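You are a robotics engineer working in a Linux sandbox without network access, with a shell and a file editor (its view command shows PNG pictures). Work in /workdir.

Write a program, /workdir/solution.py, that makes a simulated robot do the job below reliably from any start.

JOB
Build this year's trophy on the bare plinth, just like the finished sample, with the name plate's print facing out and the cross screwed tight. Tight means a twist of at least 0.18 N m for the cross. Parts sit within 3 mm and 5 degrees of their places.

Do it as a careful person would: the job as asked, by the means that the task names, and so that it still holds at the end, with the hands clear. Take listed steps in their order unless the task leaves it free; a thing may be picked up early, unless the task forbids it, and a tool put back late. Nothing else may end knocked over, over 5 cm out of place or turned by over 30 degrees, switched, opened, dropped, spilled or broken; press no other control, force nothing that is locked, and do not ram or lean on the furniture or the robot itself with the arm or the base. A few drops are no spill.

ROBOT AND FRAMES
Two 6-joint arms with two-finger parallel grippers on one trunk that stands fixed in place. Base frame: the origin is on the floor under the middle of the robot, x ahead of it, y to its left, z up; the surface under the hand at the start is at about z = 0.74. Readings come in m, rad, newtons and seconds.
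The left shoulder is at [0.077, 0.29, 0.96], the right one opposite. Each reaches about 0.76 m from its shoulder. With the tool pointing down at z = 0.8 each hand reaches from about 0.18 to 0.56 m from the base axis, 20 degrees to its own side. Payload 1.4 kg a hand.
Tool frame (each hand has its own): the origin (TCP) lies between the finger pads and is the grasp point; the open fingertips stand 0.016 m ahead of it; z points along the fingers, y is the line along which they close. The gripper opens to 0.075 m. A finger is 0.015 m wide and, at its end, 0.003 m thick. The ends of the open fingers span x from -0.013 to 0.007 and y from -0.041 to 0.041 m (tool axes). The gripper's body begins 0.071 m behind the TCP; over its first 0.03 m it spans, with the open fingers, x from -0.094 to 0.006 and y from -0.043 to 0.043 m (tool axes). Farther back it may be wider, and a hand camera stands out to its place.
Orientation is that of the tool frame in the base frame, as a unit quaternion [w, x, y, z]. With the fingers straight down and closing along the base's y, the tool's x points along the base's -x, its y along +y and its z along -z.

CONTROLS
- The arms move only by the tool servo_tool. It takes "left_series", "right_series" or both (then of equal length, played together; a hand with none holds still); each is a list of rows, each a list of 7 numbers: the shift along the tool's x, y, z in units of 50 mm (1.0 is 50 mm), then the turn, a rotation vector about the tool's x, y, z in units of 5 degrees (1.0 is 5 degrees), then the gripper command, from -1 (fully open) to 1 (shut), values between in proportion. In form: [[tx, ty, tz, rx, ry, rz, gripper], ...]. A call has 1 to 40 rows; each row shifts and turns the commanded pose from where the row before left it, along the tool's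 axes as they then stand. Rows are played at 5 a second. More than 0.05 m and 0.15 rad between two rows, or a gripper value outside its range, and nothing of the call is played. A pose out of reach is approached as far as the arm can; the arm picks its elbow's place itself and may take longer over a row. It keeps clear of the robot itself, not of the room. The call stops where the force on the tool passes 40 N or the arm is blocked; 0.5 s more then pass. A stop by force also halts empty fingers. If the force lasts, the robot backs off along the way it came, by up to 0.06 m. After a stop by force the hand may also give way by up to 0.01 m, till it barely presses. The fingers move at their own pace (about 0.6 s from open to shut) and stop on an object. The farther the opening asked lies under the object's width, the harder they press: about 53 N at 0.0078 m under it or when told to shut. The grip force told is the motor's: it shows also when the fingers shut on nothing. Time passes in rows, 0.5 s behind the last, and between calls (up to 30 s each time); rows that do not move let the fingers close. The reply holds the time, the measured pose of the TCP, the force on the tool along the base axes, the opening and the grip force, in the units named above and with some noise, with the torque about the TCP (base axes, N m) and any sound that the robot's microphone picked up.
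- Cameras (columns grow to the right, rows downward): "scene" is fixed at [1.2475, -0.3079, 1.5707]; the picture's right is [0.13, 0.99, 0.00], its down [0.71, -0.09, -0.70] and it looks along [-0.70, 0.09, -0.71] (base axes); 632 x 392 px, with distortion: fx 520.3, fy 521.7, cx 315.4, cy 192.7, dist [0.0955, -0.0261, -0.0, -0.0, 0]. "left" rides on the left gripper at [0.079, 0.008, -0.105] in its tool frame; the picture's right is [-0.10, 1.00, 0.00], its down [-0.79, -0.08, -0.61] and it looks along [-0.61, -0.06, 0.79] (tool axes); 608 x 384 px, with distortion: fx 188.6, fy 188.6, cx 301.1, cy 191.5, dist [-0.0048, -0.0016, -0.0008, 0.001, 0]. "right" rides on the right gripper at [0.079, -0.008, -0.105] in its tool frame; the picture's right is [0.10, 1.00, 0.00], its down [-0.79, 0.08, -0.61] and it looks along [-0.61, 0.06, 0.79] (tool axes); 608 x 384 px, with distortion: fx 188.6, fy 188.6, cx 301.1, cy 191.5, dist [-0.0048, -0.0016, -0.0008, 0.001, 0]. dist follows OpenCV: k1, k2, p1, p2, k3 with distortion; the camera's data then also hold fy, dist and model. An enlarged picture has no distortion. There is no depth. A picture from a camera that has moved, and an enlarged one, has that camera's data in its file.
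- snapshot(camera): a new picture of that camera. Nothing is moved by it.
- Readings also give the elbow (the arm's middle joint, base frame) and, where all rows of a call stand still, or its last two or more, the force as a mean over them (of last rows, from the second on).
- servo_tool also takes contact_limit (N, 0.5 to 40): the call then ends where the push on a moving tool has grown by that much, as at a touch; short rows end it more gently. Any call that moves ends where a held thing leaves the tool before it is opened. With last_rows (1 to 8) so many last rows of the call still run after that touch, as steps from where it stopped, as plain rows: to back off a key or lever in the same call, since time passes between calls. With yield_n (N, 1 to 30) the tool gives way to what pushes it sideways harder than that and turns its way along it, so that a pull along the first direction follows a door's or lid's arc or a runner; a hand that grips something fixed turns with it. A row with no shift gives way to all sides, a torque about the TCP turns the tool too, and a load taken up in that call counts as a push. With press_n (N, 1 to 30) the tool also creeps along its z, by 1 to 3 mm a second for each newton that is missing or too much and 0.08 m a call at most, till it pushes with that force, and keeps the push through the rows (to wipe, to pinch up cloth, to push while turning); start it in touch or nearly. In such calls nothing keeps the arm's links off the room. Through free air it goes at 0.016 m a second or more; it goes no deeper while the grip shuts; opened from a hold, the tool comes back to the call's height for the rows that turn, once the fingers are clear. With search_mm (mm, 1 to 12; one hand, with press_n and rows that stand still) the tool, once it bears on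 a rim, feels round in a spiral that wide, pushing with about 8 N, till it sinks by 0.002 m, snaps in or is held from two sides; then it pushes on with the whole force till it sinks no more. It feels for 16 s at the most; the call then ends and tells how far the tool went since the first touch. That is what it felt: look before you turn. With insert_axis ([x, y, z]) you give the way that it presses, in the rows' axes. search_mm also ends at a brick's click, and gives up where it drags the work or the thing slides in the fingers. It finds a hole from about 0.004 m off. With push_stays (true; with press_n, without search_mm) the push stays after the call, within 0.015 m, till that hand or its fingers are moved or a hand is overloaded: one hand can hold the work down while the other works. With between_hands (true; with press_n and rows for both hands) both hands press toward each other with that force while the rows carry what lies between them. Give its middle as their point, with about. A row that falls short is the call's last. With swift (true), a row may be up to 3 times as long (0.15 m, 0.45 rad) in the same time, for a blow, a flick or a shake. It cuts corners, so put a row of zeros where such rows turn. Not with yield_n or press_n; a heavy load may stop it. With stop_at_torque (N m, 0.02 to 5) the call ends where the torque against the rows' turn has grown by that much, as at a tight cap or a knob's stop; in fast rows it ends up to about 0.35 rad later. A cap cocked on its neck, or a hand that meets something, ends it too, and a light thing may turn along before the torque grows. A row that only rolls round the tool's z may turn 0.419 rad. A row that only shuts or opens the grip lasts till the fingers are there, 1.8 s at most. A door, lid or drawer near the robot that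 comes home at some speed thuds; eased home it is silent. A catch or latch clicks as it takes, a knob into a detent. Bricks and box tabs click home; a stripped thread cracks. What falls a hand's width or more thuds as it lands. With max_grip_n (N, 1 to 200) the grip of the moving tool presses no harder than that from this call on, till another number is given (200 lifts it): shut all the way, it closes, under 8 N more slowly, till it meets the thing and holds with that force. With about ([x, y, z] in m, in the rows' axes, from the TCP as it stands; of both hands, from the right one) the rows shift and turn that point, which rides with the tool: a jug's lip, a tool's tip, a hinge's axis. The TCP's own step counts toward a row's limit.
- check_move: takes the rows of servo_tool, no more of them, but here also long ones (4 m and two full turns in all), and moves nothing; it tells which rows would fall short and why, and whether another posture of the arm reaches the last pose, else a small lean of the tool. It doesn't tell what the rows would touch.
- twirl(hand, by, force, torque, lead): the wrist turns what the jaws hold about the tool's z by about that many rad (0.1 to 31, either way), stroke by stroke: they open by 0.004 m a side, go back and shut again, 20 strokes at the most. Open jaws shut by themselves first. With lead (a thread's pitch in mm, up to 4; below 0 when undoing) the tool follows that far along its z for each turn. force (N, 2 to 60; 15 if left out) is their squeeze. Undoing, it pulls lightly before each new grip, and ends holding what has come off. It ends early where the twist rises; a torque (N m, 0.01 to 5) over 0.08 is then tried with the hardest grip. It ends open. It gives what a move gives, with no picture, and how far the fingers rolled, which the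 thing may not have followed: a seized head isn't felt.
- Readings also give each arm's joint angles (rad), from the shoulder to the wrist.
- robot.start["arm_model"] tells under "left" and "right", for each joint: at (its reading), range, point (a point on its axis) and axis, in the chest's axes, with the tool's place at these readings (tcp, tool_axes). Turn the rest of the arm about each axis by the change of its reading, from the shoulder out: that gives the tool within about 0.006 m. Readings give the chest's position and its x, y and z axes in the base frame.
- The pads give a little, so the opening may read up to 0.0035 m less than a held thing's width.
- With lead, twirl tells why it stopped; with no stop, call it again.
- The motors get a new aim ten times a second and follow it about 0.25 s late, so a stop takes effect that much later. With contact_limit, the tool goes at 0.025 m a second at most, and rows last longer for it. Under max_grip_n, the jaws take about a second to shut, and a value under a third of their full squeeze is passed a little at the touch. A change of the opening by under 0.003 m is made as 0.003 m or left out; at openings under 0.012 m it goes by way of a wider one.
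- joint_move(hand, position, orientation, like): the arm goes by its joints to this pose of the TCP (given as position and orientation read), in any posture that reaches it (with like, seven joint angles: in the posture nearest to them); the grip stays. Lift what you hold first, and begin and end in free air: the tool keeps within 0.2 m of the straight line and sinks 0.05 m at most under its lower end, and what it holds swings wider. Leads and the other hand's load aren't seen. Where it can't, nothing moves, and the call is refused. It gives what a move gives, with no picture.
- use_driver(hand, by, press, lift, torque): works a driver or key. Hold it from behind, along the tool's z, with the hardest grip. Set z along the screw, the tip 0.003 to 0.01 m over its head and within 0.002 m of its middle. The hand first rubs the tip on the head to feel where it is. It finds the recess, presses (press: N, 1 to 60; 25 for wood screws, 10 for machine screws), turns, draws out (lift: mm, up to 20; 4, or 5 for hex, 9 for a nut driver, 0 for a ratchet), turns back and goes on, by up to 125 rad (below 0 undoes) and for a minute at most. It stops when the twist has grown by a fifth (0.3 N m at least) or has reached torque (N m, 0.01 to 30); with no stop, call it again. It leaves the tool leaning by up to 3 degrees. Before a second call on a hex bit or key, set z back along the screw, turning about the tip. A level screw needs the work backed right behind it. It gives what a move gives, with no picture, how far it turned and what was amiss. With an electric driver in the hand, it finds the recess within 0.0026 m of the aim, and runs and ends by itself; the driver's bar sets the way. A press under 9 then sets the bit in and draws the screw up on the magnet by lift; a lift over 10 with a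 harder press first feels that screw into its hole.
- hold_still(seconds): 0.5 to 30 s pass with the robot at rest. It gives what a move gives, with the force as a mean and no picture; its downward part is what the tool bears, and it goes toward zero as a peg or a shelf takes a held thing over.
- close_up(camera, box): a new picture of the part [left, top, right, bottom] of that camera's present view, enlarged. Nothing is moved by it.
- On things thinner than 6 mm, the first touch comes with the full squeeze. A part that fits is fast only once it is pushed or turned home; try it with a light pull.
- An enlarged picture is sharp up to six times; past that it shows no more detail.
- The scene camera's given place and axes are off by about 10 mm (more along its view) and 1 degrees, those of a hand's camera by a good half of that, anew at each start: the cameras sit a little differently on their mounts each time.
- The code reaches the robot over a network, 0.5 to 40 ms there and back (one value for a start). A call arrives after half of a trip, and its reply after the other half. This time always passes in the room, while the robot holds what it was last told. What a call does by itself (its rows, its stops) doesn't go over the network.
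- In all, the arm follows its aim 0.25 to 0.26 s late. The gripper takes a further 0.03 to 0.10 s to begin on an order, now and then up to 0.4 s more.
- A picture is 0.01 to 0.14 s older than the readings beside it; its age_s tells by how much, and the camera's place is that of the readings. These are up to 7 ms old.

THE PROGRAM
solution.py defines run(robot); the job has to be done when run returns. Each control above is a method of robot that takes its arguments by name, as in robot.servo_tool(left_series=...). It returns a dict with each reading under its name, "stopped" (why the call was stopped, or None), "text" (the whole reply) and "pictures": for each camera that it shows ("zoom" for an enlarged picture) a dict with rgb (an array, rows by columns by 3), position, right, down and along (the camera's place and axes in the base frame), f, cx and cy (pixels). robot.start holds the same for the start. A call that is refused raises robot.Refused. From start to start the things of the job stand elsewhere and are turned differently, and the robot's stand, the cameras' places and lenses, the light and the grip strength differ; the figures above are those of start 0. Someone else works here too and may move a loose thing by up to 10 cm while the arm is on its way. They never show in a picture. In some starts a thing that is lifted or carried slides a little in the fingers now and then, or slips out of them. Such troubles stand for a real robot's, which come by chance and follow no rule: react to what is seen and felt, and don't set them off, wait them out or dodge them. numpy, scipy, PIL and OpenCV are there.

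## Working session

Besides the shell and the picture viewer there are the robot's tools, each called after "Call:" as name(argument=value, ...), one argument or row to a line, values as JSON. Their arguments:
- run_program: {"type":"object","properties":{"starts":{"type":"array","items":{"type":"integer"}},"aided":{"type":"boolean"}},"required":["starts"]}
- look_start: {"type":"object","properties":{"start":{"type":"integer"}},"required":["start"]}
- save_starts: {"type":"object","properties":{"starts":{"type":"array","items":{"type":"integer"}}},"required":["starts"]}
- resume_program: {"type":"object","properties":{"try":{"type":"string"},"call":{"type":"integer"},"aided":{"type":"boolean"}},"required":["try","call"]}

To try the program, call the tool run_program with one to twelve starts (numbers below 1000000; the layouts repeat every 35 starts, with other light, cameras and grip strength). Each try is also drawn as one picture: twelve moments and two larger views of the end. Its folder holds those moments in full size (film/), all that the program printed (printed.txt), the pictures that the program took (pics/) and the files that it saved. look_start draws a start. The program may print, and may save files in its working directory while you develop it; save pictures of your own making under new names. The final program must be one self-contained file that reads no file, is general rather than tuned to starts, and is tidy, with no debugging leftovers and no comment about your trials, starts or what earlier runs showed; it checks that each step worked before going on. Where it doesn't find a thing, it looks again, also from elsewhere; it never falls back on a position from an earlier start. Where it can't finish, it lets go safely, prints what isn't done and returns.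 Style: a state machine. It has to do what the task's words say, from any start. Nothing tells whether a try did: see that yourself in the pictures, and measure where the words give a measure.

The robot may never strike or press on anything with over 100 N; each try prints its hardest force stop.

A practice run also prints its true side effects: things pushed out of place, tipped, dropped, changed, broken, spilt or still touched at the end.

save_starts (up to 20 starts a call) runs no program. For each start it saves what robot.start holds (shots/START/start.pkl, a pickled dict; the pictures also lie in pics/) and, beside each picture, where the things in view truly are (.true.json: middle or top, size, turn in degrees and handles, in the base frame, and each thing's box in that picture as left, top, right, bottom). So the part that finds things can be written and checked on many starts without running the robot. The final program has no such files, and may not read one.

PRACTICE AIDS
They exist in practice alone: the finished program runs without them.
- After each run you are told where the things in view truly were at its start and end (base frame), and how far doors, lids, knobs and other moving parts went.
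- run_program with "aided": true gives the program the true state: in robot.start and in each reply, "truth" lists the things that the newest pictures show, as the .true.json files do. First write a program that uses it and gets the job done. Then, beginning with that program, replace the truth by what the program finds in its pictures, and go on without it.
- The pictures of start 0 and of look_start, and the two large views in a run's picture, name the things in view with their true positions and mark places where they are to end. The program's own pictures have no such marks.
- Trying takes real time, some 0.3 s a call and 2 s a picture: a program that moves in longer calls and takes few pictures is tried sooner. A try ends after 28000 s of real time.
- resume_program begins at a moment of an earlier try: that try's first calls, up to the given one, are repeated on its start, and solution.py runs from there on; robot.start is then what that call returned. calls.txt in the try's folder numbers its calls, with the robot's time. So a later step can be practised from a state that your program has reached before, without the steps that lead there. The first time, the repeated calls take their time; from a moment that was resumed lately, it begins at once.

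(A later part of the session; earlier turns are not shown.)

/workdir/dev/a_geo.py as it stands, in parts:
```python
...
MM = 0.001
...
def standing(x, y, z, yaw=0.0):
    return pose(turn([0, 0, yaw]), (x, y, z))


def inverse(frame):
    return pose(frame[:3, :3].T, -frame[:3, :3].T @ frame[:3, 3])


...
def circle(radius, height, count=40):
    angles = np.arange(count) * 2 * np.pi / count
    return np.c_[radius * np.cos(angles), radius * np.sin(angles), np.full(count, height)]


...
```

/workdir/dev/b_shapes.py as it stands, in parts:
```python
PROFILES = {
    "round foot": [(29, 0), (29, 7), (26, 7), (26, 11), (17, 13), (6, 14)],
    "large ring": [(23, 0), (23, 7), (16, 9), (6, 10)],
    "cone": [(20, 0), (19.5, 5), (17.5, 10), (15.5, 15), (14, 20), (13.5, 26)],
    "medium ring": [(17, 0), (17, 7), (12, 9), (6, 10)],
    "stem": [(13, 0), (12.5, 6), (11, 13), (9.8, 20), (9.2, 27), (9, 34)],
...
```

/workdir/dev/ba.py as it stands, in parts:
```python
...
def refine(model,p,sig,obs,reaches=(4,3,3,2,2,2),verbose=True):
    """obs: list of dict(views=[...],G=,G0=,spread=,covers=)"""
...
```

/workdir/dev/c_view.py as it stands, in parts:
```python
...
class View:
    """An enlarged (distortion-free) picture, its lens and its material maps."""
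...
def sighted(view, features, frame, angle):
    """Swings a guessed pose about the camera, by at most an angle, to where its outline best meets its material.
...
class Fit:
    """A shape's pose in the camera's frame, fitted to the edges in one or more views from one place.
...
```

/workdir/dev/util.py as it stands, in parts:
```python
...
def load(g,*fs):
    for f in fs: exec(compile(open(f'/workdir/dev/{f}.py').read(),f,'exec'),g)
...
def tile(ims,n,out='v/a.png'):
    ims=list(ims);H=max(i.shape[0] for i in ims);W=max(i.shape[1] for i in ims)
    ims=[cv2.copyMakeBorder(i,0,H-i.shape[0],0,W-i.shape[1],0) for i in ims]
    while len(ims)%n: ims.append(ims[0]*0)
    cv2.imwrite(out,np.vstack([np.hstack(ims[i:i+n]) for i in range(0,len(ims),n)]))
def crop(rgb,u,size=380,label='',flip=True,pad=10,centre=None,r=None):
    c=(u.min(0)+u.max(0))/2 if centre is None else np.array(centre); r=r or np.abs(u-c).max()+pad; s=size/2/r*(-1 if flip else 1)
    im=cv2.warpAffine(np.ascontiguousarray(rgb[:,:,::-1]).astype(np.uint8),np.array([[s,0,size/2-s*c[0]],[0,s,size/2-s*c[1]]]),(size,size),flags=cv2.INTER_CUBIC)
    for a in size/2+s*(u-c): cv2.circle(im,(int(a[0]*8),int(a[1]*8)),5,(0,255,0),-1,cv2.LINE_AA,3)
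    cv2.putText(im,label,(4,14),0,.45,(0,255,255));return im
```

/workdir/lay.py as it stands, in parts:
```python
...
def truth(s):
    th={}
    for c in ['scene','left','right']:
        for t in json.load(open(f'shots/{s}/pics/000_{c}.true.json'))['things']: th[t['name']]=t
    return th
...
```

```bash
cd /workdir; cat dev/f_find.py dev/g_job.py dev/x_common.py dev/e9.py
```

```text
# ---------------------------------------------------------------- finding things in pictures

def twist(frame):
    return np.r_[frame[:3, 3], turn_vector(frame[:3, :3])]


def nudged(frame, change):
    return frame @ pose(turn(change[3:]), change[:3])


def fit_fingers(view, opening, mount):
    """The tool's pose in its camera's frame."""
    pieces = fingers(opening)
    roots = [apply(inverse(mount), block((-90, 15), (-80, 80), (-22, -60)))]
    _, frame = sighted(view, [(pieces[:6], "dark")], inverse(mount), 0.15)
    swing = frame @ mount
    guess = pose(inverse(mount)[:3, :3], frame[:3, 3])
    return Fit([(view, pieces[:6], "dark", [apply(swing, root) for root in roots])], guess, [0.01] * 6)


def fit_plinth(view, frame, shift, tilt, covers=(), rod=True):
    """The plinth's pose in the camera's frame, from a guess that may be off by a shift and a tilt."""
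    spread = [shift] * 3 + [tilt] * 3
    reach = shift / np.linalg.norm(frame[:3, 3])
    _, frame = sighted(view, [(PLINTH_BLOCK, "dark"), (SLOT_RIM, "brass")], frame, 2 * (reach + tilt))
    if shift > 0.004:
        frame = Fit([(view, PLINTH_BLOCK, "dark", covers), (view, SLOT_RIM, "brass", covers)],
                    frame, spread, (30, 15, 8)).frame
    hidden = list(covers) + [apply(frame, ROD[0])]
    features = [(view, PLINTH_FACE, None, hidden), (view, SLOT_RIM, "brass", hidden)]
    frame = Fit(features, frame, spread, (10, 5, -3)).frame
    return Fit(features + [(view, SLOT, None, hidden)] + rod * [(view, ROD + ROD_TIP, None, covers)],
               frame, spread, (-4, -3, -2))


def share(view, material, pieces, frame):
    """How much of a shape's silhouette shows a material."""
    mask = silhouette(view, pieces, frame)
    return float(view.maps[material][mask].mean()) if mask.any() else 0.0


def dark_blocks(view, table):
    """Places of the dark patches on the table that are about as large as a plinth, nearest first."""
    places = []
    for blob in blobs(grown(grown(view.maps["dark"] > 0.5, -1), 1), 150):
        place = view.on_plane(centroid(blob), table + 0.02)
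        size = silhouette(view, PLINTH_BLOCK, inverse(view.camera) @ pose(None, place + 0.01 * UP)).sum()
        if 0.3 * size < blob.sum() < 2.8 * size and view.maps["table"][grown(blob, 4) & ~grown(blob, 2)].mean() > 0.5:
            places.append(place)
    return sorted(places, key=np.linalg.norm)


def first_plinth_fit(view, place):
    """Fits a plinth that is turned any way; None unless it fits well and its rod is bare."""
    guesses = [inverse(view.camera) @ pose(turn([0, 0, yaw]), place + 0.01 * UP) @ pose(None, (0.008, 0, 0))
               for yaw in np.arange(0, 360, 15) * DEG]
    ranked = sorted((sighted(view, [(PLINTH_BLOCK, "dark"), (SLOT_RIM, "brass")], guess, 0.1) for guess in guesses),
                    key=lambda found: -found[0])
    fit = max((fit_plinth(view, frame, 0.015, 0.04) for _, frame in ranked[:3]), key=lambda fit: fit.support)
    bare = share(view, "white", lathe([(26, 0), (26, 12)]), fit.frame) < 0.5
    return fit if fit.support > 0.7 and bare else None


class Calibration:
    """Fits both arms' joint offsets and camera mounts, and the plinth's pose, to sightings of the plinth."""

    def __init__(self, arms, table):
        self.arms, self.table = arms, table
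        self.hands, self.sightings = {}, []
        self.values = np.zeros(28)
        self.plinth = None

    @staticmethod
    def whitener(fit, shift, tilt):
        return np.linalg.inv(np.linalg.cholesky(fit.covariance + np.diag([shift ** 2] * 3 + [tilt ** 2] * 3)))

    def add_fingers(self, arm, fit):
        self.hands[arm] = fit.frame, self.whitener(fit, 0.0001, 0.002)
        arm.mount = inverse(fit.frame)

    def add_plinth(self, arm, fit):
        if self.plinth is None:
            seen = arm.camera @ fit.frame
            self.values[24:] = *seen[:2, 3], self.table + PLINTH_HEIGHT, bearing(seen[:3, 0])
        self.sightings.append((arm, arm.links.copy(), inverse(fit.frame), self.whitener(fit, 0.0004, 0.003)))
        self.values = least_squares(self.misses, self.values, loss="soft_l1", x_scale=0.01).x
        for each, (offsets, change) in zip(self.arms, self.values[:24].reshape(2, 2, 6)):
            each.offsets, each.mount = offsets, inverse(nudged(self.hands[each][0], change))
        self.plinth = standing(*self.values[24:])

    def misses(self, values):
        rows, models = [], {}
        for arm, (offsets, change) in zip(self.arms, values[:24].reshape(2, 2, 6)):
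            frame, whitener = self.hands[arm]
            models[arm] = offsets, frame, nudged(frame, change)
            rows += [offsets / [0.02, 0.02, 0.02, 0.04, 0.04, 0.04], whitener @ change]
        plinth = standing(*values[24:])
        for arm, links, unseen, whitener in self.sightings:
            offsets, _, hand = models[arm]
            rows.append(whitener @ twist(unseen @ hand @ inverse(arm.linkage.forward(links + offsets)) @ plinth))
        return np.concatenate(rows + [[(values[26] - self.table - PLINTH_HEIGHT) / 0.005]])

    def agreeing(self, arm):
        """How many of an arm's sightings the fitted model explains."""
        sizes = np.linalg.norm(self.misses(self.values)[24:-1].reshape(-1, 6), axis=1)
        return sum(size < 6 and sighting[0] is arm for size, sighting in zip(sizes, self.sightings))

# ---------------------------------------------------------------- the job

TABLE = 0.74
TALLEST = 0.25              # nothing on the table stands higher than this
PLINTH_POINTS = block((-73, -8, 57), (-60, 0, 60), (0,))


class Job:
    def __init__(self, robot):
        self.robot = robot
        self.arms = [Arm(robot, side) for side in ("left", "right")]
        self.arms[0].other, self.arms[1].other = self.arms[::-1]
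        self.random = np.random.default_rng(1)
        self.table = TABLE
        self.plinth = None
        self.unknown = [prism(0.8, 0, TABLE + TALLEST, 0.9, 3.0), prism(0.5, 0, TABLE + 0.06, 1.0, 3.0),
                        prism(0.5, 1.0, 2.0, 2.0, 0.96), prism(0.5, -1.1, 2.0, 2.0, 0.96)]

    def rest_posture(self, arm, variant=0):
        sign = np.sign(arm.linkage.base[1])
        heading, lean, x, y = ((-0.15, 0.35, 0.26, 0.31), (-0.5, 0.45, 0.29, 0.22), (0.1, 0.15, 0.25, 0.27))[variant % 3]
        return arm.posture(pose(leaning(sign * heading, lean), (x, sign * y, self.table + 0.32)))

    def viewpoints(self, arm, points, obstacles, low, high, count=1500):
        """Random postures with the TCP between two corners that are clear of the obstacles and show the points."""
        places = self.random.uniform(low, high, (count, 3))
        towards = points.mean(0) - places
        headings = np.arctan2(towards[:, 1], towards[:, 0]) + self.random.uniform(-0.8, 0.8, count)
        tools = np.array([pose(leaning(heading, lean), place)
                          for place, heading, lean in zip(places, headings, self.random.uniform(0, 1.1, count))])
        postures = arm.posture(tools)
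        postures = postures[arm.linkage.slack(postures) > 0.12]
        postures = postures[arm.sees(postures, points)]
        return postures[arm.clearance(postures, obstacles) > 0.03] if len(postures) else postures

    def measure_hand(self, arm, calibration):
        for variant in range(3):
            arm.go(self.rest_posture(arm, variant), self.unknown)
            TAG[0]='fingers'
            view = arm.look(apply(arm.tool, block((7,), (-45, 45), (16, -20))))
            fit = fit_fingers(view, arm.opening, arm.mount)
            print('fingers',fit.support,fit.error,twist(inverse(arm.mount)@inverse(fit.frame))/MM)
            if fit.support > 0.8:
                return calibration.add_fingers(arm, fit)
        raise Trouble("the %s fingers were not found in their camera's picture" % arm.side)

    def find_plinth(self, calibration):
        for variant in (1, 2, 0):
            for arm in self.arms:
                arm.go(self.rest_posture(arm, variant), self.unknown)
                TAG[0]='wide'
                wide = arm.look(apply(arm.camera, block((-900, 900), (-900, 900), (100,))))
                for place in dark_blocks(wide, self.table)[:3]:
                    TAG[0]='first'
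                    fit = first_plinth_fit(arm.look(place + PLINTH_POINTS, 1.8), place)
                    print('first',place,fit and fit.support)
                    if fit:
                        return calibration.add_plinth(arm, fit)
        raise Trouble("the bare plinth was not found")

    def calibrate(self):
        for arm in self.arms:
            arm.go(self.rest_posture(arm), self.unknown)
        calibration = Calibration(self.arms, self.table)
        for arm in self.arms:
            self.measure_hand(arm, calibration)
        self.find_plinth(calibration)
        for arm in self.arms:
            arm.other.go(self.rest_posture(arm.other), self.unknown)
            used = [arm.joints]
            sign = np.sign(arm.linkage.base[1])
            points = apply(calibration.plinth, PLINTH_POINTS)
            postures = self.viewpoints(arm, points, self.unknown, (0.2, min(-0.1 * sign, 0.4 * sign), self.table + 0.2),
                                       (0.55, max(-0.1 * sign, 0.4 * sign), self.table + 0.38), 3000)
            print(len(postures))
            for _ in range(14):
                if calibration.agreeing(arm) >= 7:
                    break
                apart = np.linalg.norm(postures[:, None] - used, axis=2).min(1)
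                used.append(postures[np.argsort(apart)[int(len(apart) * (0.5 if len(used) < 2 else 0.95))]])
                arm.go(used[-1], self.unknown)
                doubt = 1 / (1 + calibration.agreeing(arm))
                TAG[0]='cal'
                view = arm.look(apply(calibration.plinth, PLINTH_POINTS), 1.25 + 0.7 * doubt)
                fit = fit_plinth(view, inverse(arm.camera) @ calibration.plinth, 0.015 * doubt, 0.04 * doubt)
                SHOTS[-1].update(G=fit.frame,sup=fit.support,cov=fit.covariance)
                print(arm.side,'%.2f'%fit.support,(twist(inverse(calibration.plinth)@arm.camera@fit.frame)/MM).round(1))
                if fit.support > 0.7:
                    calibration.add_plinth(arm, fit)
            else:
                raise Trouble("the sightings of the plinth disagree")
        self.plinth = calibration.plinth
        self.table = self.plinth[2, 3] - PLINTH_HEIGHT
        print((calibration.values/MM).round(1),np.linalg.norm(calibration.misses(calibration.values)[24:-1].reshape(-1, 6), axis=1).round(1))

import pickle
np.set_printoptions(precision=4,suppress=True,linewidth=200)
def obstacles(T):
    O=[prism(.55,0,.74,1.2,1.6)]
    for n,t in T.items():
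        x,y,z=t['centre'];s=t['size'];yaw=t['yaw']*DEG
        if n in('bare plinth','finished trophy'):
            O+=[prism(x,y,.77 if n[0]=='b' else .8,s[0],s[1],yaw),prism(x+.01*np.cos(yaw+np.pi/2),y+.01*np.sin(yaw+np.pi/2),t['foot_top_z'][1],radius=.004 if n[0]=='b' else .025)]
        elif n=='cross': O.append(prism(x,y,.76,radius=.022))
        elif n in PROFILES: O.append(prism(x,y,t['foot_top_z'][1],radius=s[0]/2))
        else: O.append(prism(x,y,t['foot_top_z'][1],s[0],s[1],yaw))
    return O
def parkq(A):
    sg=np.sign(A.linkage.base[1])
    return A.posture(pose(leaning(sg*.7,.3),(0.26,sg*.47,0.98)))
def run(robot):
    J=Job(robot);T={t['name']:t for t in robot.start['truth']}
    try:
        J.calibrate()
        for A in J.arms:
            A.go(J.rest_posture(A),J.unknown)
            for t in robot.snapshot(camera=A.side)['truth']: T[t['name']]=t
        O=obstacles(T)+J.unknown[2:]+[prism(J.plinth[0,3]+.25,J.plinth[1,3]+.08,.98,.2,.2),prism(J.plinth[0,3]+.37,J.plinth[1,3]-.49,.93,radius=.06)];rs=J.random
        print(T['bare plinth']['centre'],J.plinth[:3,3])
        for A in J.arms:
            b=A.linkage.base
            for n,t in T.items():
                c=np.array(t['centre'])
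                if not(n in PROFILES or n in('cross','name plate')) or c[1]*b[1]<0: continue
                r=max(t['size'])/2;P=c+np.vstack([np.eye(3),-np.eye(3)])*r
                Q=J.viewpoints(A,P,O,c+[-.1,-.1,.02],c+[.06,.1,.13],3000)
                if not len(Q): continue
                d=(A.linkage.forward(Q)@A.mount)[:,:3,3]-c;el=np.arcsin(d[:,2]/np.linalg.norm(d,axis=1))
                for e in (.15,.5,.95)+((.3,.7,1.3) if n not in PROFILES else ()):
                    A.go(Q[np.argmin(np.abs(el-e)+np.linalg.norm(d,axis=1))],O);TAG[0]=n;A.look(P,1.3)
            P=apply(J.plinth,PLINTH_POINTS);tip=apply(J.plinth,[[0,0,.165]])
            Q=J.viewpoints(A,np.vstack([P,tip]),O,J.plinth[:3,3]+[-.2,-.25,.06],J.plinth[:3,3]+[.05,.25,.27],3000)
            for q in Q[:7]:
                A.go(q,O);TAG[0]='plinth';A.look(P,1.2);TAG[0]='tip';A.look(tip);TAG[0]='slot';A.look(apply(J.plinth,SLOT_RIM[0]))
            A.go(J.rest_posture(A),O)
    finally:
        pickle.dump((SHOTS,T,robot.start,J.plinth,[(A.offsets,A.mount) for A in J.arms]),open('shots.pkl','wb'))
```

View /workdir/start0/pics/000_scene.png

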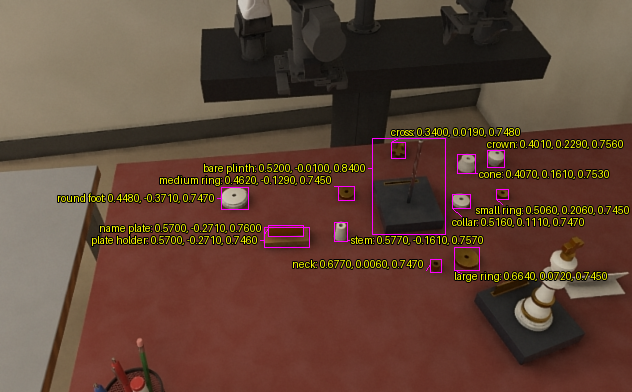

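```bash
cd /workdir; cat dev/util.py dev/ba.py dev/t20.py dev/t21.py; cat lay.py grid.py; ls runs; python3 -c "
import lay,json
for t in lay.truth(0).values() if isinstance(lay.truth(0),dict) else lay.truth(0): print(t)"
```

```text
import sys,pickle,time,glob; sys.path[:0]=['/workdir','/workdir/dev']
def load(g,*fs):
    for f in fs: exec(compile(open(f'/workdir/dev/{f}.py').read(),f,'exec'),g)
import numpy as np, cv2
np.set_printoptions(precision=4,suppress=True,linewidth=200)
def tile(ims,n,out='v/a.png'):
    ims=list(ims);H=max(i.shape[0] for i in ims);W=max(i.shape[1] for i in ims)
    ims=[cv2.copyMakeBorder(i,0,H-i.shape[0],0,W-i.shape[1],0) for i in ims]
    while len(ims)%n: ims.append(ims[0]*0)
    cv2.imwrite(out,np.vstack([np.hstack(ims[i:i+n]) for i in range(0,len(ims),n)]))
def crop(rgb,u,size=380,label='',flip=True,pad=10,centre=None,r=None):
    c=(u.min(0)+u.max(0))/2 if centre is None else np.array(centre); r=r or np.abs(u-c).max()+pad; s=size/2/r*(-1 if flip else 1)
    im=cv2.warpAffine(np.ascontiguousarray(rgb[:,:,::-1]).astype(np.uint8),np.array([[s,0,size/2-s*c[0]],[0,s,size/2-s*c[1]]]),(size,size),flags=cv2.INTER_CUBIC)
    for a in size/2+s*(u-c): cv2.circle(im,(int(a[0]*8),int(a[1]*8)),5,(0,255,0),-1,cv2.LINE_AA,3)
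    cv2.putText(im,label,(4,14),0,.45,(0,255,255));return im
# shape refinement over many views; model(p) -> list of (pieces, cover_piece_lists)
def outline_x(view,pieces,frame,covers=(),spacing=3.0):
    hulls=[hull_of(view,apply(frame,p[:,:3])) for p in pieces];P=[];N=[];O=[]
    for i,(piece,(order,_,outward,lengths)) in enumerate(zip(pieces,hulls)):
        ends=np.cumsum(lengths);at=np.arange(.5,ends[-1],max(spacing,ends[-1]/600));side=np.searchsorted(ends,at)
        sh=(1-(ends[side]-at)/lengths[side])[:,None]
        P.append(piece[order[side]]*(1-sh)+piece[np.roll(order,-1)[side]]*sh);N.append(outward[side]);O.append(np.full(len(at),i))
    P,N,O=np.vstack(P),np.vstack(N),np.concatenate(O);u=view.project(apply(frame,P[:,:3]));k=view.contains(u,3)
    for i,h in enumerate(hulls): k&=(O==i)|~within(h,u+.3*N)
    for c in covers: k&=~within(hull_of(view,c),u,2+view.focal*.004)
    return P[k],N[k]
def refine(model,p,sig,obs,reaches=(4,3,3,2,2,2),verbose=True):
    """obs: list of dict(views=[...],G=,G0=,spread=,covers=)"""
    p=np.array(p,float);p0=p.copy();n=len(p);sig=np.array(sig,float)*np.ones(n)
    for reach in reaches:
        base=model(p);D=[model(p+np.eye(n)[k]*.01) for k in range(n)]
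        aug=[[np.hstack([pc]+[(D[k][f][0][i]-pc)/.01 for k in range(n)]) for i,pc in enumerate(F[0])] for f,F in enumerate(base)]
        H=np.diag(1/sig**2);g=(p0-p)/sig**2;keep=[];allm=[]
        for o in obs:
            A=[];B=[];M=[];Wt=[];o['px']=[]
            for v in o['views']:
                for F,pcs in zip(base,aug):
                    P,N=outline_x(v,pcs,o['G'],[apply(o['G'],c) for c in F[1]]+list(o.get('covers',())))
                    if not len(P): continue
                    seen=apply(o['G'],P[:,:3]);u=v.project(seen);off,w=v.colour_edges(u,N,reach);o['px'].append((v,u,off))
                    al=v.focal/seen[:,2:]*np.c_[N,-np.sum(N*seen[:,:2],1)/seen[:,2]]@o['G'][:3,:3]
                    A.append(np.c_[al,np.cross(P[:,:3],al)]);B.append(np.einsum('ij,ikj->ik',al,P[:,3:].reshape(len(P),n,3)));M.append(off);Wt.append(w)
            A,B,M,Wt=map(np.concatenate,(A,B,M,Wt));sc=max(.6,reach/3);t=Wt/(1+(M/sc)**2)**2/(2.5*sc)**2
            S=np.diag(1/np.square(o['spread']));Haa=(A.T*t)@A+S;Hab=(A.T*t)@B;ga=(A.T*t)@M-S@twist(inverse(o['G0'])@o['G'])
            X=np.linalg.solve(Haa,np.c_[Hab,ga]);H+=(B.T*t)@B-Hab.T@X[:,:-1];g+=(B.T*t)@M-Hab.T@X[:,-1];keep.append(X);allm.append(M[Wt>.3]);o['sup']=np.mean((abs(M)<1.2)&(Wt>.3));o['cov']=np.linalg.inv(Haa)
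        dp=np.linalg.solve(H,g);p+=dp
        for o,X in zip(obs,keep): o['G']=nudged(o['G'],X[:,-1]-X[:,:-1]@dp)
        if verbose: print(reach,p.round(2),'med %.3f'%np.median(np.abs(np.concatenate(allm))))
    print('  sd',np.sqrt(np.diag(np.linalg.inv(H))).round(2),'sup',np.round([o['sup'] for o in obs],2))
    return p
from util import *
load(globals(),'a_geo','b_shapes','c_view','d_body','e_arm','f_find','ba')
obs=[]
for r in sorted(glob.glob('runs/015*')):
    S,T,st,W,cal=pickle.load(open(r+'/shots.pkl','rb'))
    for i,s in enumerate(S):
        if s['tag'][0]=='cal': V=[View(s['pic'])];G=s['G']
        elif s['tag'][0]=='plinth':
            V=[View(S[i+k]['pic']) for k in range(3)];f=fit_plinth(V[0],inverse(s['camera'])@W,.008,.02);G=f.frame
            if f.support<.8: continue
        else: continue
        for v in V: v.maps=None
        obs.append(dict(views=V,G=G,G0=G,spread=[.01]*3+[.03]*3,run=r,s={k:v for k,v in s.items() if k!='pic'},c=T['bare plinth']['centre'],model=st['arm_model'],chest=st['chest position']))
def model(p):
    rod=lathe([(p[11],0),(p[11],163)])
    face=[np.vstack([block((p[0]+p[3],p[1]-p[3]),(p[3]-p[2],p[2]-p[3]),(0,)),block(p[:2],(-p[2],p[2]),(-p[4],))])]
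    return [(face,rod),([block(p[5:7],(-p[7],p[7]),(0,.01))],rod),([block(p[8:10],(-p[10],p[10]),(0,.01))],rod),(lathe([(p[11],p[12]),(p[11],163),(p[13],163.01),(p[13],166.5),(p[14],p[15])]),[])]
p=refine(model,[-73,57,60,.5,.5,-64.6,-55.4,38.3,-62.1,-57.9,36,4,0,3.9,3.2,169],[2,2,.02,1,1]+[2]*11,obs,(5,4,4,3,3,3,2,2,2,2))
for o in obs: o.pop('views');o.pop('px')
pickle.dump(obs,open('v/cal2.pkl','wb'))
from util import *
load(globals(),'a_geo','b_shapes','c_view','d_body','e_arm','f_find')
src=open('dev/t11.py').read();exec(src[src.index('def feats'):src.index('for run')])
obs=pickle.load(open('v/cal2.pkl','rb'))
for run in sorted({x['run'] for x in obs}):
  for side in('left','right'):
    X=[x for x in obs if x['run']==run and x['s']['side']==side and x['sup']>.9]
    L=Linkage(X[0]['model'][side],np.array(X[0]['chest']));Q=np.array([x['s']['links'] for x in X]);tau=np.array([feats(L,q) for q in Q]);tau-=tau.mean(0)
    W0=standing(X[0]['c'][0]+.008,X[0]['c'][1],.77);P0=L.points.copy();A0=L.axes.copy()
    def resid(p,mode,raw=False):
        R=[];M=X[0]['s']['mount']@pose(turn(p[3:6]),p[:3])
        L.points=P0+('g' in mode)*p[28:46].reshape(6,3);L.axes=np.array([unit(a) for a in A0+('a' in mode)*p[46:64].reshape(6,3)])
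        q=Q+p[6:12]+('f' in mode)*p[12:18]*tau+('b' in mode)*p[18:24]*np.tanh(np.array([feats(L,q) for q in Q])/.05) if 'b' in mode else Q+p[6:12]+('f' in mode)*p[12:18]*tau
        for x,T in zip(X,L.forward(q)):
            E=inverse(x['G'])@inverse(T@M)@W0@standing(*p[24:28]);e=twist(E)
            lever=np.eye(6);lever[:3,3:]=np.cross(np.eye(3),-inverse(x['G'])[:3,3])
            cov=x['cov']+np.diag([.0002]*3+[.001]*3)**2
            R.append(e if raw else np.linalg.solve(np.linalg.cholesky(cov),e))
        if raw: return np.array(R)
        return np.r_[np.concatenate(R),p[:3]/.01,p[3:6]/.02,p[6:12]/.05,p[12:18]/.05,p[18:24]/.02,p[24:27]/.02,p[27]/.005,p[28:46]/.003,p[46:]/.01]
    print(run,side,len(X),'fit sd',(np.median([np.sqrt(np.diag(x['cov'])) for x in X],0)/MM).round(2))
    for mode in('','f','fb','fg','fa'):
        s=least_squares(resid,np.zeros(64),args=(mode,),loss='soft_l1',x_scale=.01,max_nfev=12);p=s.x*1e3
        print('  %-4s cost %.0f'%(mode,s.cost),np.round(np.std(resid(s.x,mode,True),0)*1e3,1),'W',p[24:28].round(1),'flex',p[13:17].round(1),p[18:24].round(1) if 'b' in mode else '')
import json,pickle,sys,numpy as np
def truth(s):
    th={}
    for c in ['scene','left','right']:
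        for t in json.load(open(f'shots/{s}/pics/000_{c}.true.json'))['things']: th[t['name']]=t
    return th
def start(s): return pickle.load(open(f'shots/{s}/start.pkl','rb'))
if __name__=='__main__':
  for s in range(35):
    th=truth(s); d=start(s); p=d['pictures']['scene']
    g=lambda n:(th[n]['centre'][:2],th[n]['yaw']) if n in th else None
    P=[t for n,t in th.items() if n not in('bare plinth','finished trophy','sample sign','plate holder')]
    far=max(min(np.hypot(t['centre'][0]-.06,t['centre'][1]-y) for y in(.3,-.3)) for t in P)
    near=min(min(np.hypot(t['centre'][0]-.06,t['centre'][1]-y) for y in(.3,-.3)) for t in P)
    md=min(np.hypot(a['centre'][0]-b['centre'][0],a['centre'][1]-b['centre'][1]) for a in P for b in P if a is not b)
    print(s,len(P),'pl',g('bare plinth'),'np',g('name plate'),'cr',g('cross'),th['cross']['tilt'],'tr',g('finished trophy'),'far %.2f near %.2f md %.3f'%(far,near,md),'tilts',{t['tilt'] for t in P},'z',th['round foot']['foot_top_z'][0],np.round(p['position'],1),p['f'])
import sys,numpy as np,cv2,os
out=sys.argv[1]; n=int(sys.argv[2]); fs=sys.argv[3:]
sc=float(os.environ.get('S',1))
ims=[]
for f in fs:
    im=cv2.imread(f)
    if sc!=1: im=cv2.resize(im,None,fx=sc,fy=sc,interpolation=cv2.INTER_AREA)
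    cv2.putText(im,os.path.basename(f)[:-4],(5,15),0,0.5,(0,255,255),1); ims.append(im)
H=max(i.shape[0] for i in ims);W=max(i.shape[1] for i in ims)
ims=[cv2.copyMakeBorder(i,0,H-i.shape[0],0,W-i.shape[1],0) for i in ims]
while len(ims)%n: ims.append(ims[0]*0)
cv2.imwrite(out,np.vstack([np.hstack(ims[i:i+n]) for i in range(0,len(ims),n)]))
002_start1
004_start0
005_start15
006_start0
007_start1
008_start12
008_start15
008_start3
009_start1
010_start1
011_start1
012_start1
013_start1
013_start12
013_start3
014_start1
015_start27
015_start4
015_start9
{'name': 'round foot', 'centre': [0.448, -0.371, 0.747], 'size': [0.058, 0.055, 0.014], 'yaw': 161.0, 'tilt': 0, 'foot_top_z': [0.74, 0.754], 'box': [187, 133, 222, 164]}
{'name': 'large ring', 'centre': [0.664, 0.072, 0.745], 'size': [0.046, 0.044, 0.01], 'yaw': 93.0, 'tilt': 0, 'foot_top_z': [0.74, 0.75]}
{'name': 'cone', 'centre': [0.407, 0.161, 0.753], 'size': [0.04, 0.038, 0.026], 'yaw': 31.0, 'tilt': 0, 'foot_top_z': [0.74, 0.766], 'box': [476, 135, 509, 157]}
{'name': 'medium ring', 'centre': [0.462, -0.129, 0.745], 'size': [0.034, 0.032, 0.01], 'yaw': 49.0, 'tilt': 0, 'foot_top_z': [0.74, 0.75], 'box': [325, 154, 344, 172]}
{'name': 'stem', 'centre': [0.577, -0.161, 0.757], 'size': [0.026, 0.025, 0.034], 'yaw': 103.0, 'tilt': 0, 'foot_top_z': [0.74, 0.774], 'box': [305, 201, 316, 219]}
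{'name': 'small ring', 'centre': [0.506, 0.206, 0.745], 'size': [0.024, 0.023, 0.01], 'yaw': 122.0, 'tilt': 0, 'foot_top_z': [0.74, 0.75], 'box': [472, 184, 486, 195]}
{'name': 'collar', 'centre': [0.516, 0.111, 0.747], 'size': [0.036, 0.034, 0.013], 'yaw': -33.0, 'tilt': 0, 'foot_top_z': [0.74, 0.753], 'box': [427, 184, 446, 199]}
{'name': 'neck', 'centre': [0.677, 0.006, 0.747], 'size': [0.017, 0.016, 0.015], 'yaw': 152.0, 'tilt': 0, 'foot_top_z': [0.74, 0.755]}
{'name': 'crown', 'centre': [0.401, 0.229, 0.756], 'size': [0.035, 0.033, 0.031], 'yaw': -101.0, 'tilt': 0, 'foot_top_z': [0.74, 0.771], 'box': [514, 139, 546, 158]}
{'name': 'name plate', 'centre': [0.57, -0.271, 0.76], 'size': [0.07, 0.003, 0.034], 'yaw': -93.0, 'tilt': 0, 'foot_top_z': [0.743, 0.777], 'box': [256, 203, 278, 214]}
{'name': 'cross', 'centre': [0.34, 0.019, 0.748], 'size': [0.03, 0.018, 0.04], 'yaw': 64.0, 'tilt': 98, 'foot_top_z': [0.736, 0.759], 'box': [424, 87, 455, 115]}
{'name': 'plate holder', 'centre': [0.57, -0.271, 0.746], 'size': [0.09, 0.036, 0.012], 'yaw': -93.0, 'tilt': 0, 'foot_top_z': [0.74, 0.752], 'box': [258, 194, 284, 212]}
{'name': 'bare plinth', 'centre': [0.52, -0.01, 0.84], 'size': [0.12, 0.13, 0.2], 'yaw': -90.0, 'tilt': 0, 'foot_top_z': [0.74, 0.939], 'box': [349, 161, 430, 227]}
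```

```bash
cd /workdir; cat > dev/t22.py <<'E'
from util import *
load(globals(),'a_geo','b_shapes','c_view','d_body','e_arm','f_find','ba')
ims={}
for r in sorted(glob.glob('runs/015*')):
    S,T,st,W,cal=pickle.load(open(r+'/shots.pkl','rb'))
    for s in S:
        n=s['tag'][0]
        if n in PROFILES:
            d=s['camera'][:3,3]-T[n]['centre'];el=np.arcsin(d[2]/np.linalg.norm(d))
            ims.setdefault(n,[]).append((el,s['pic']['rgb'],np.linalg.norm(d)))
out=[]
for n in PROFILES:
    L=sorted(ims[n],key=lambda x:x[0]);print(n,[round(x[0],2) for x in L])
    el,rgb,d=L[0];im=np.ascontiguousarray(rgb[::-1,::-1,::-1]);cv2.putText(im,'%s %.2f %.2f'%(n,el,d),(4,14),0,.5,(0,255,255));out.append(im)
tile(out,3)
E
python3 dev/t22.py
```

```text
round foot [np.float64(0.16), np.float64(0.22), np.float64(0.51), np.float64(0.51), np.float64(0.95), np.float64(0.96)]
large ring [np.float64(0.15), np.float64(0.19), np.float64(0.5), np.float64(0.51), np.float64(0.58), np.float64(0.59), np.float64(0.94), np.float64(0.95), np.float64(0.95)]
cone [np.float64(0.16), np.float64(0.24), np.float64(0.48), np.float64(0.51), np.float64(0.71), np.float64(0.72), np.float64(0.86), np.float64(0.91), np.float64(0.94)]
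medium ring [np.float64(0.17), np.float64(0.18), np.float64(0.49), np.float64(0.51), np.float64(0.79), np.float64(0.95)]
stem [np.float64(0.14), np.float64(0.16), np.float64(0.19), np.float64(0.49), np.float64(0.51), np.float64(0.93), np.float64(0.96)]
small ring [np.float64(0.17), np.float64(0.2), np.float64(0.48), np.float64(0.5), np.float64(0.94), np.float64(0.96)]
collar [np.float64(0.16), np.float64(0.25), np.float64(0.49), np.float64(0.51), np.float64(0.94), np.float64(0.96)]
neck [np.float64(0.17), np.float64(0.26), np.float64(0.48), np.float64(0.49), np.float64(0.75), np.float64(0.76)]
crown [np.float64(0.14), np.float64(0.28), np.float64(0.49), np.float64(0.53), np.float64(0.95), np.float64(0.96)]
```

View /workdir/v/a.png

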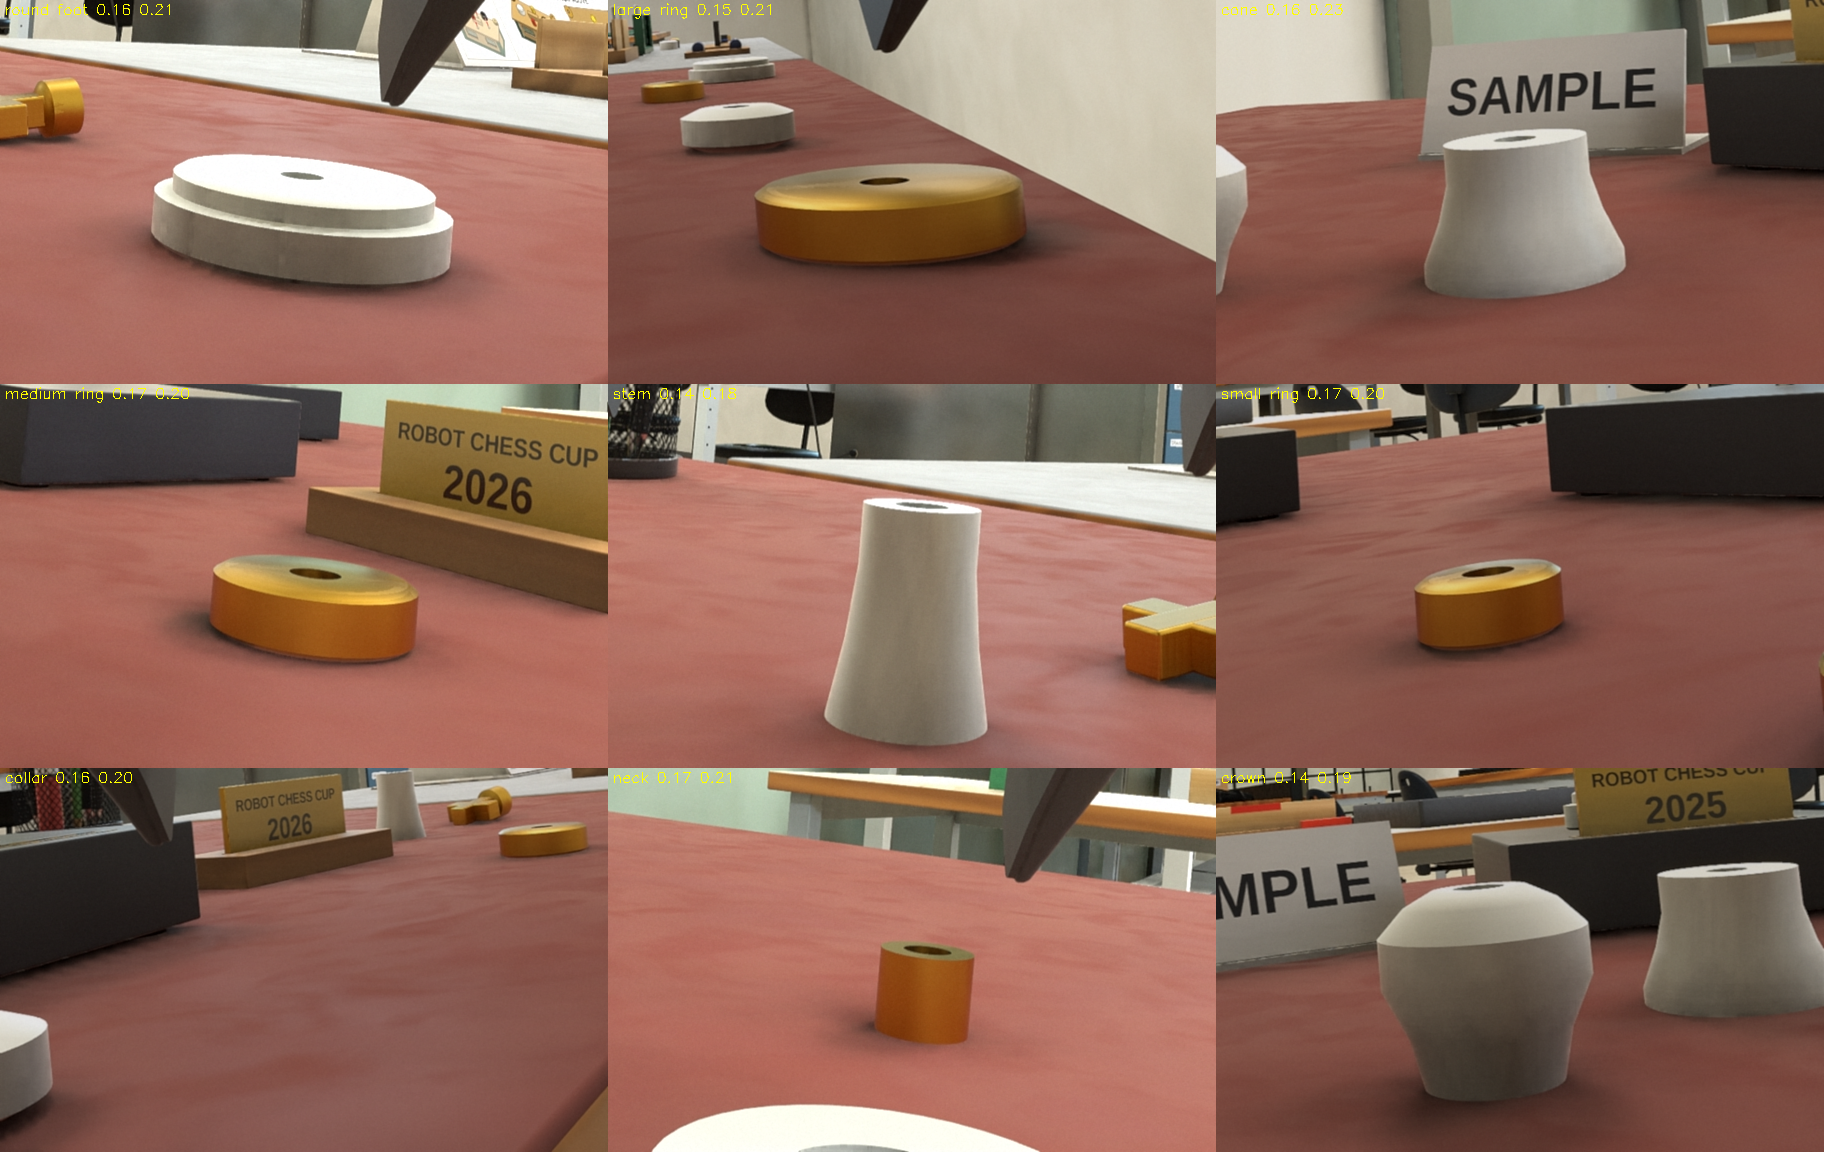

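```bash
cd /workdir; cat > dev/t23.py <<'E'
from util import *
load(globals(),'a_geo','b_shapes','c_view','d_body','e_arm','f_find','ba')
MAT=lambda n:'brass' if 'ring' in n or n=='neck' else 'grey'
def lathe2(profile): return [np.vstack([circle(*a,60), circle(*b,60)]) * MM for a, b in zip(profile, profile[1:]) if b[1] > a[1]]
M={
'round foot':(lambda p:[(29,p[4]),(29,p[0]),(p[1],p[0]),(p[1],p[2]),(p[3],14)],[8,26,12,15,0]),
'large ring':(lambda p:[(23,p[4]),(23,p[0]),(p[1],p[2]),(p[3],10)],[8,20,9.3,12,0]),
'medium ring':(lambda p:[(17,p[4]),(17,p[0]),(p[1],p[2]),(p[3],10)],[8,15,9.3,10,0]),
'small ring':(lambda p:[(12,p[4]),(12,p[0]),(p[1],p[2]),(p[3],10)],[8,11,9.3,8,0]),
'cone':(lambda p:[(20,0),(p[0],3),(p[1],7),(p[2],11),(p[3],15),(p[4],19),(p[5],22.5),(p[6],26)],[20,18.5,17,15.5,14.3,14,14]),
'stem':(lambda p:[(13,0),(p[0],3),(p[1],9),(p[2],15),(p[3],21),(p[4],27),(p[5],34)],[12.8,11.5,10.3,9.5,9.1,9]),
'collar':(lambda p:[(18,p[4]),(18,p[0]),(p[1],p[2]),(p[3],13)],[8,14,11,9,0]),
'neck':(lambda p:[(8.5,p[1]),(8.5,p[0])],[15,0]),
'crown':(lambda p:[(p[0],0),(p[1],4),(p[2],9),(p[3],14),(p[4],p[8]),(17.5,p[5]),(p[6],27),(p[7],31)],[12,12.7,13.8,16,17.5,23,13,7,18]),
}
D={}
for r in sorted(glob.glob('runs/015*')):
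    S,T,st,W,cal=pickle.load(open(r+'/shots.pkl','rb'))
    for s in S:
        n=s['tag'][0]
        if n in PROFILES: D.setdefault(n,[]).append((s,T[n]['centre'],W[2,3]-.03))
ims=[]
for n in sys.argv[1:] or PROFILES:
    obs=[];f,p0=M[n];pcs=lathe2(f(p0))
    for s,c,z in D[n]:
        v=View(s['pic']);G=inverse(s['camera'])@standing(c[0],c[1],z)
        sc,G=sighted(v,[(pcs,MAT(n))],G,.08)
        F=Fit([(v,pcs,MAT(n),[])],G,[.01]*3+[.006]*3)
        if F.support>.5 and sc>.5: obs.append(dict(views=[v],G=F.frame,G0=F.frame,spread=[.01]*3+[.006]*3))
    print(n,len(obs),'of',len(D[n]))
    model=lambda p:[(lathe2(f(p)),[]),([circle(p[-1],f(p)[-1][1],60)*MM],[])]
    p=refine(model,list(p0)+[4.5],1.5,obs,(5,4,4,3,3,2,2,2),False)
    print('   ',[tuple(np.round(x,2).tolist()) for x in f(p)],'hole',p[-1].round(2))
    for o in obs[:2]: ims.append(crop(o['views'][0].rgb,np.vstack([u for _,u,_ in o['px']]),330,n))
tile(ims,6)
E
python3 dev/t23.py
```

```text
round foot 3 of 6
  sd [0.17 0.11 0.15 0.96 0.15 0.16] sup [0.86 0.9  0.88]
    [(29.0, -0.15), (29.0, 8.0), (25.14, 8.0), (25.14, 12.47), (15.06, 14.0)] hole 4.62
large ring 4 of 9
  sd [0.07 1.5  1.5  1.5  0.08 0.03] sup [0.98 0.97 0.97 0.97]
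    [(23.0, 1.01), (23.0, 8.94), (20.0, 9.3), (12.0, 10.0)] hole 4.31
cone 6 of 9
  sd [0.03 0.05 0.07 0.05 0.08 0.04 0.03 0.03] sup [0.92 0.98 1.   1.   1.   1.  ]
    [(20, 0), (20.02, 3.0), (18.27, 7.0), (16.55, 11.0), (15.39, 15.0), (14.48, 19.0), (14.53, 22.5), (14.53, 26.0)] hole 4.3
medium ring 1 of 6
  sd [0.17 1.5  1.5  1.5  0.18 0.06] sup [0.98]
    [(17.0, 0.97), (17.0, 8.92), (15.0, 9.3), (10.0, 10.0)] hole 4.29
stem 2 of 7
  sd [0.06 0.07 0.06 0.07 0.06 0.06 0.05] sup [0.98 1.  ]
    [(13, 0), (12.55, 3.0), (11.38, 9.0), (10.52, 15.0), (9.86, 21.0), (9.52, 27.0), (9.58, 34.0)] hole 4.32
small ring 1 of 6
  sd [0.15 0.83 1.09 1.5  0.18 0.05] sup [0.96]
    [(12.0, 1.07), (12.0, 8.81), (11.51, 9.44), (8.0, 10.0)] hole 4.27
collar 0 of 6
  sd [1.5 1.5 1.5 1.5 1.5 1.5] sup []
    [(18.0, 0.0), (18.0, 8.0), (14.0, 11.0), (9.0, 13.0)] hole 4.5
neck 2 of 6
  sd [1.05 1.05 0.06] sup [0.93 0.99]
    [(8.5, -0.05), (8.5, 15.07)] hole 4.32
crown 1 of 6
  sd [0.14 0.23 1.5  0.13 0.09 0.2  1.5  1.5  0.28 0.06] sup [1.]
    [(11.63, 0.0), (12.71, 4.0), (13.8, 9.0), (16.58, 14.0), (17.49, 16.07), (17.5, 23.69), (13.0, 27.0), (7.0, 31.0)] hole 4.25
```

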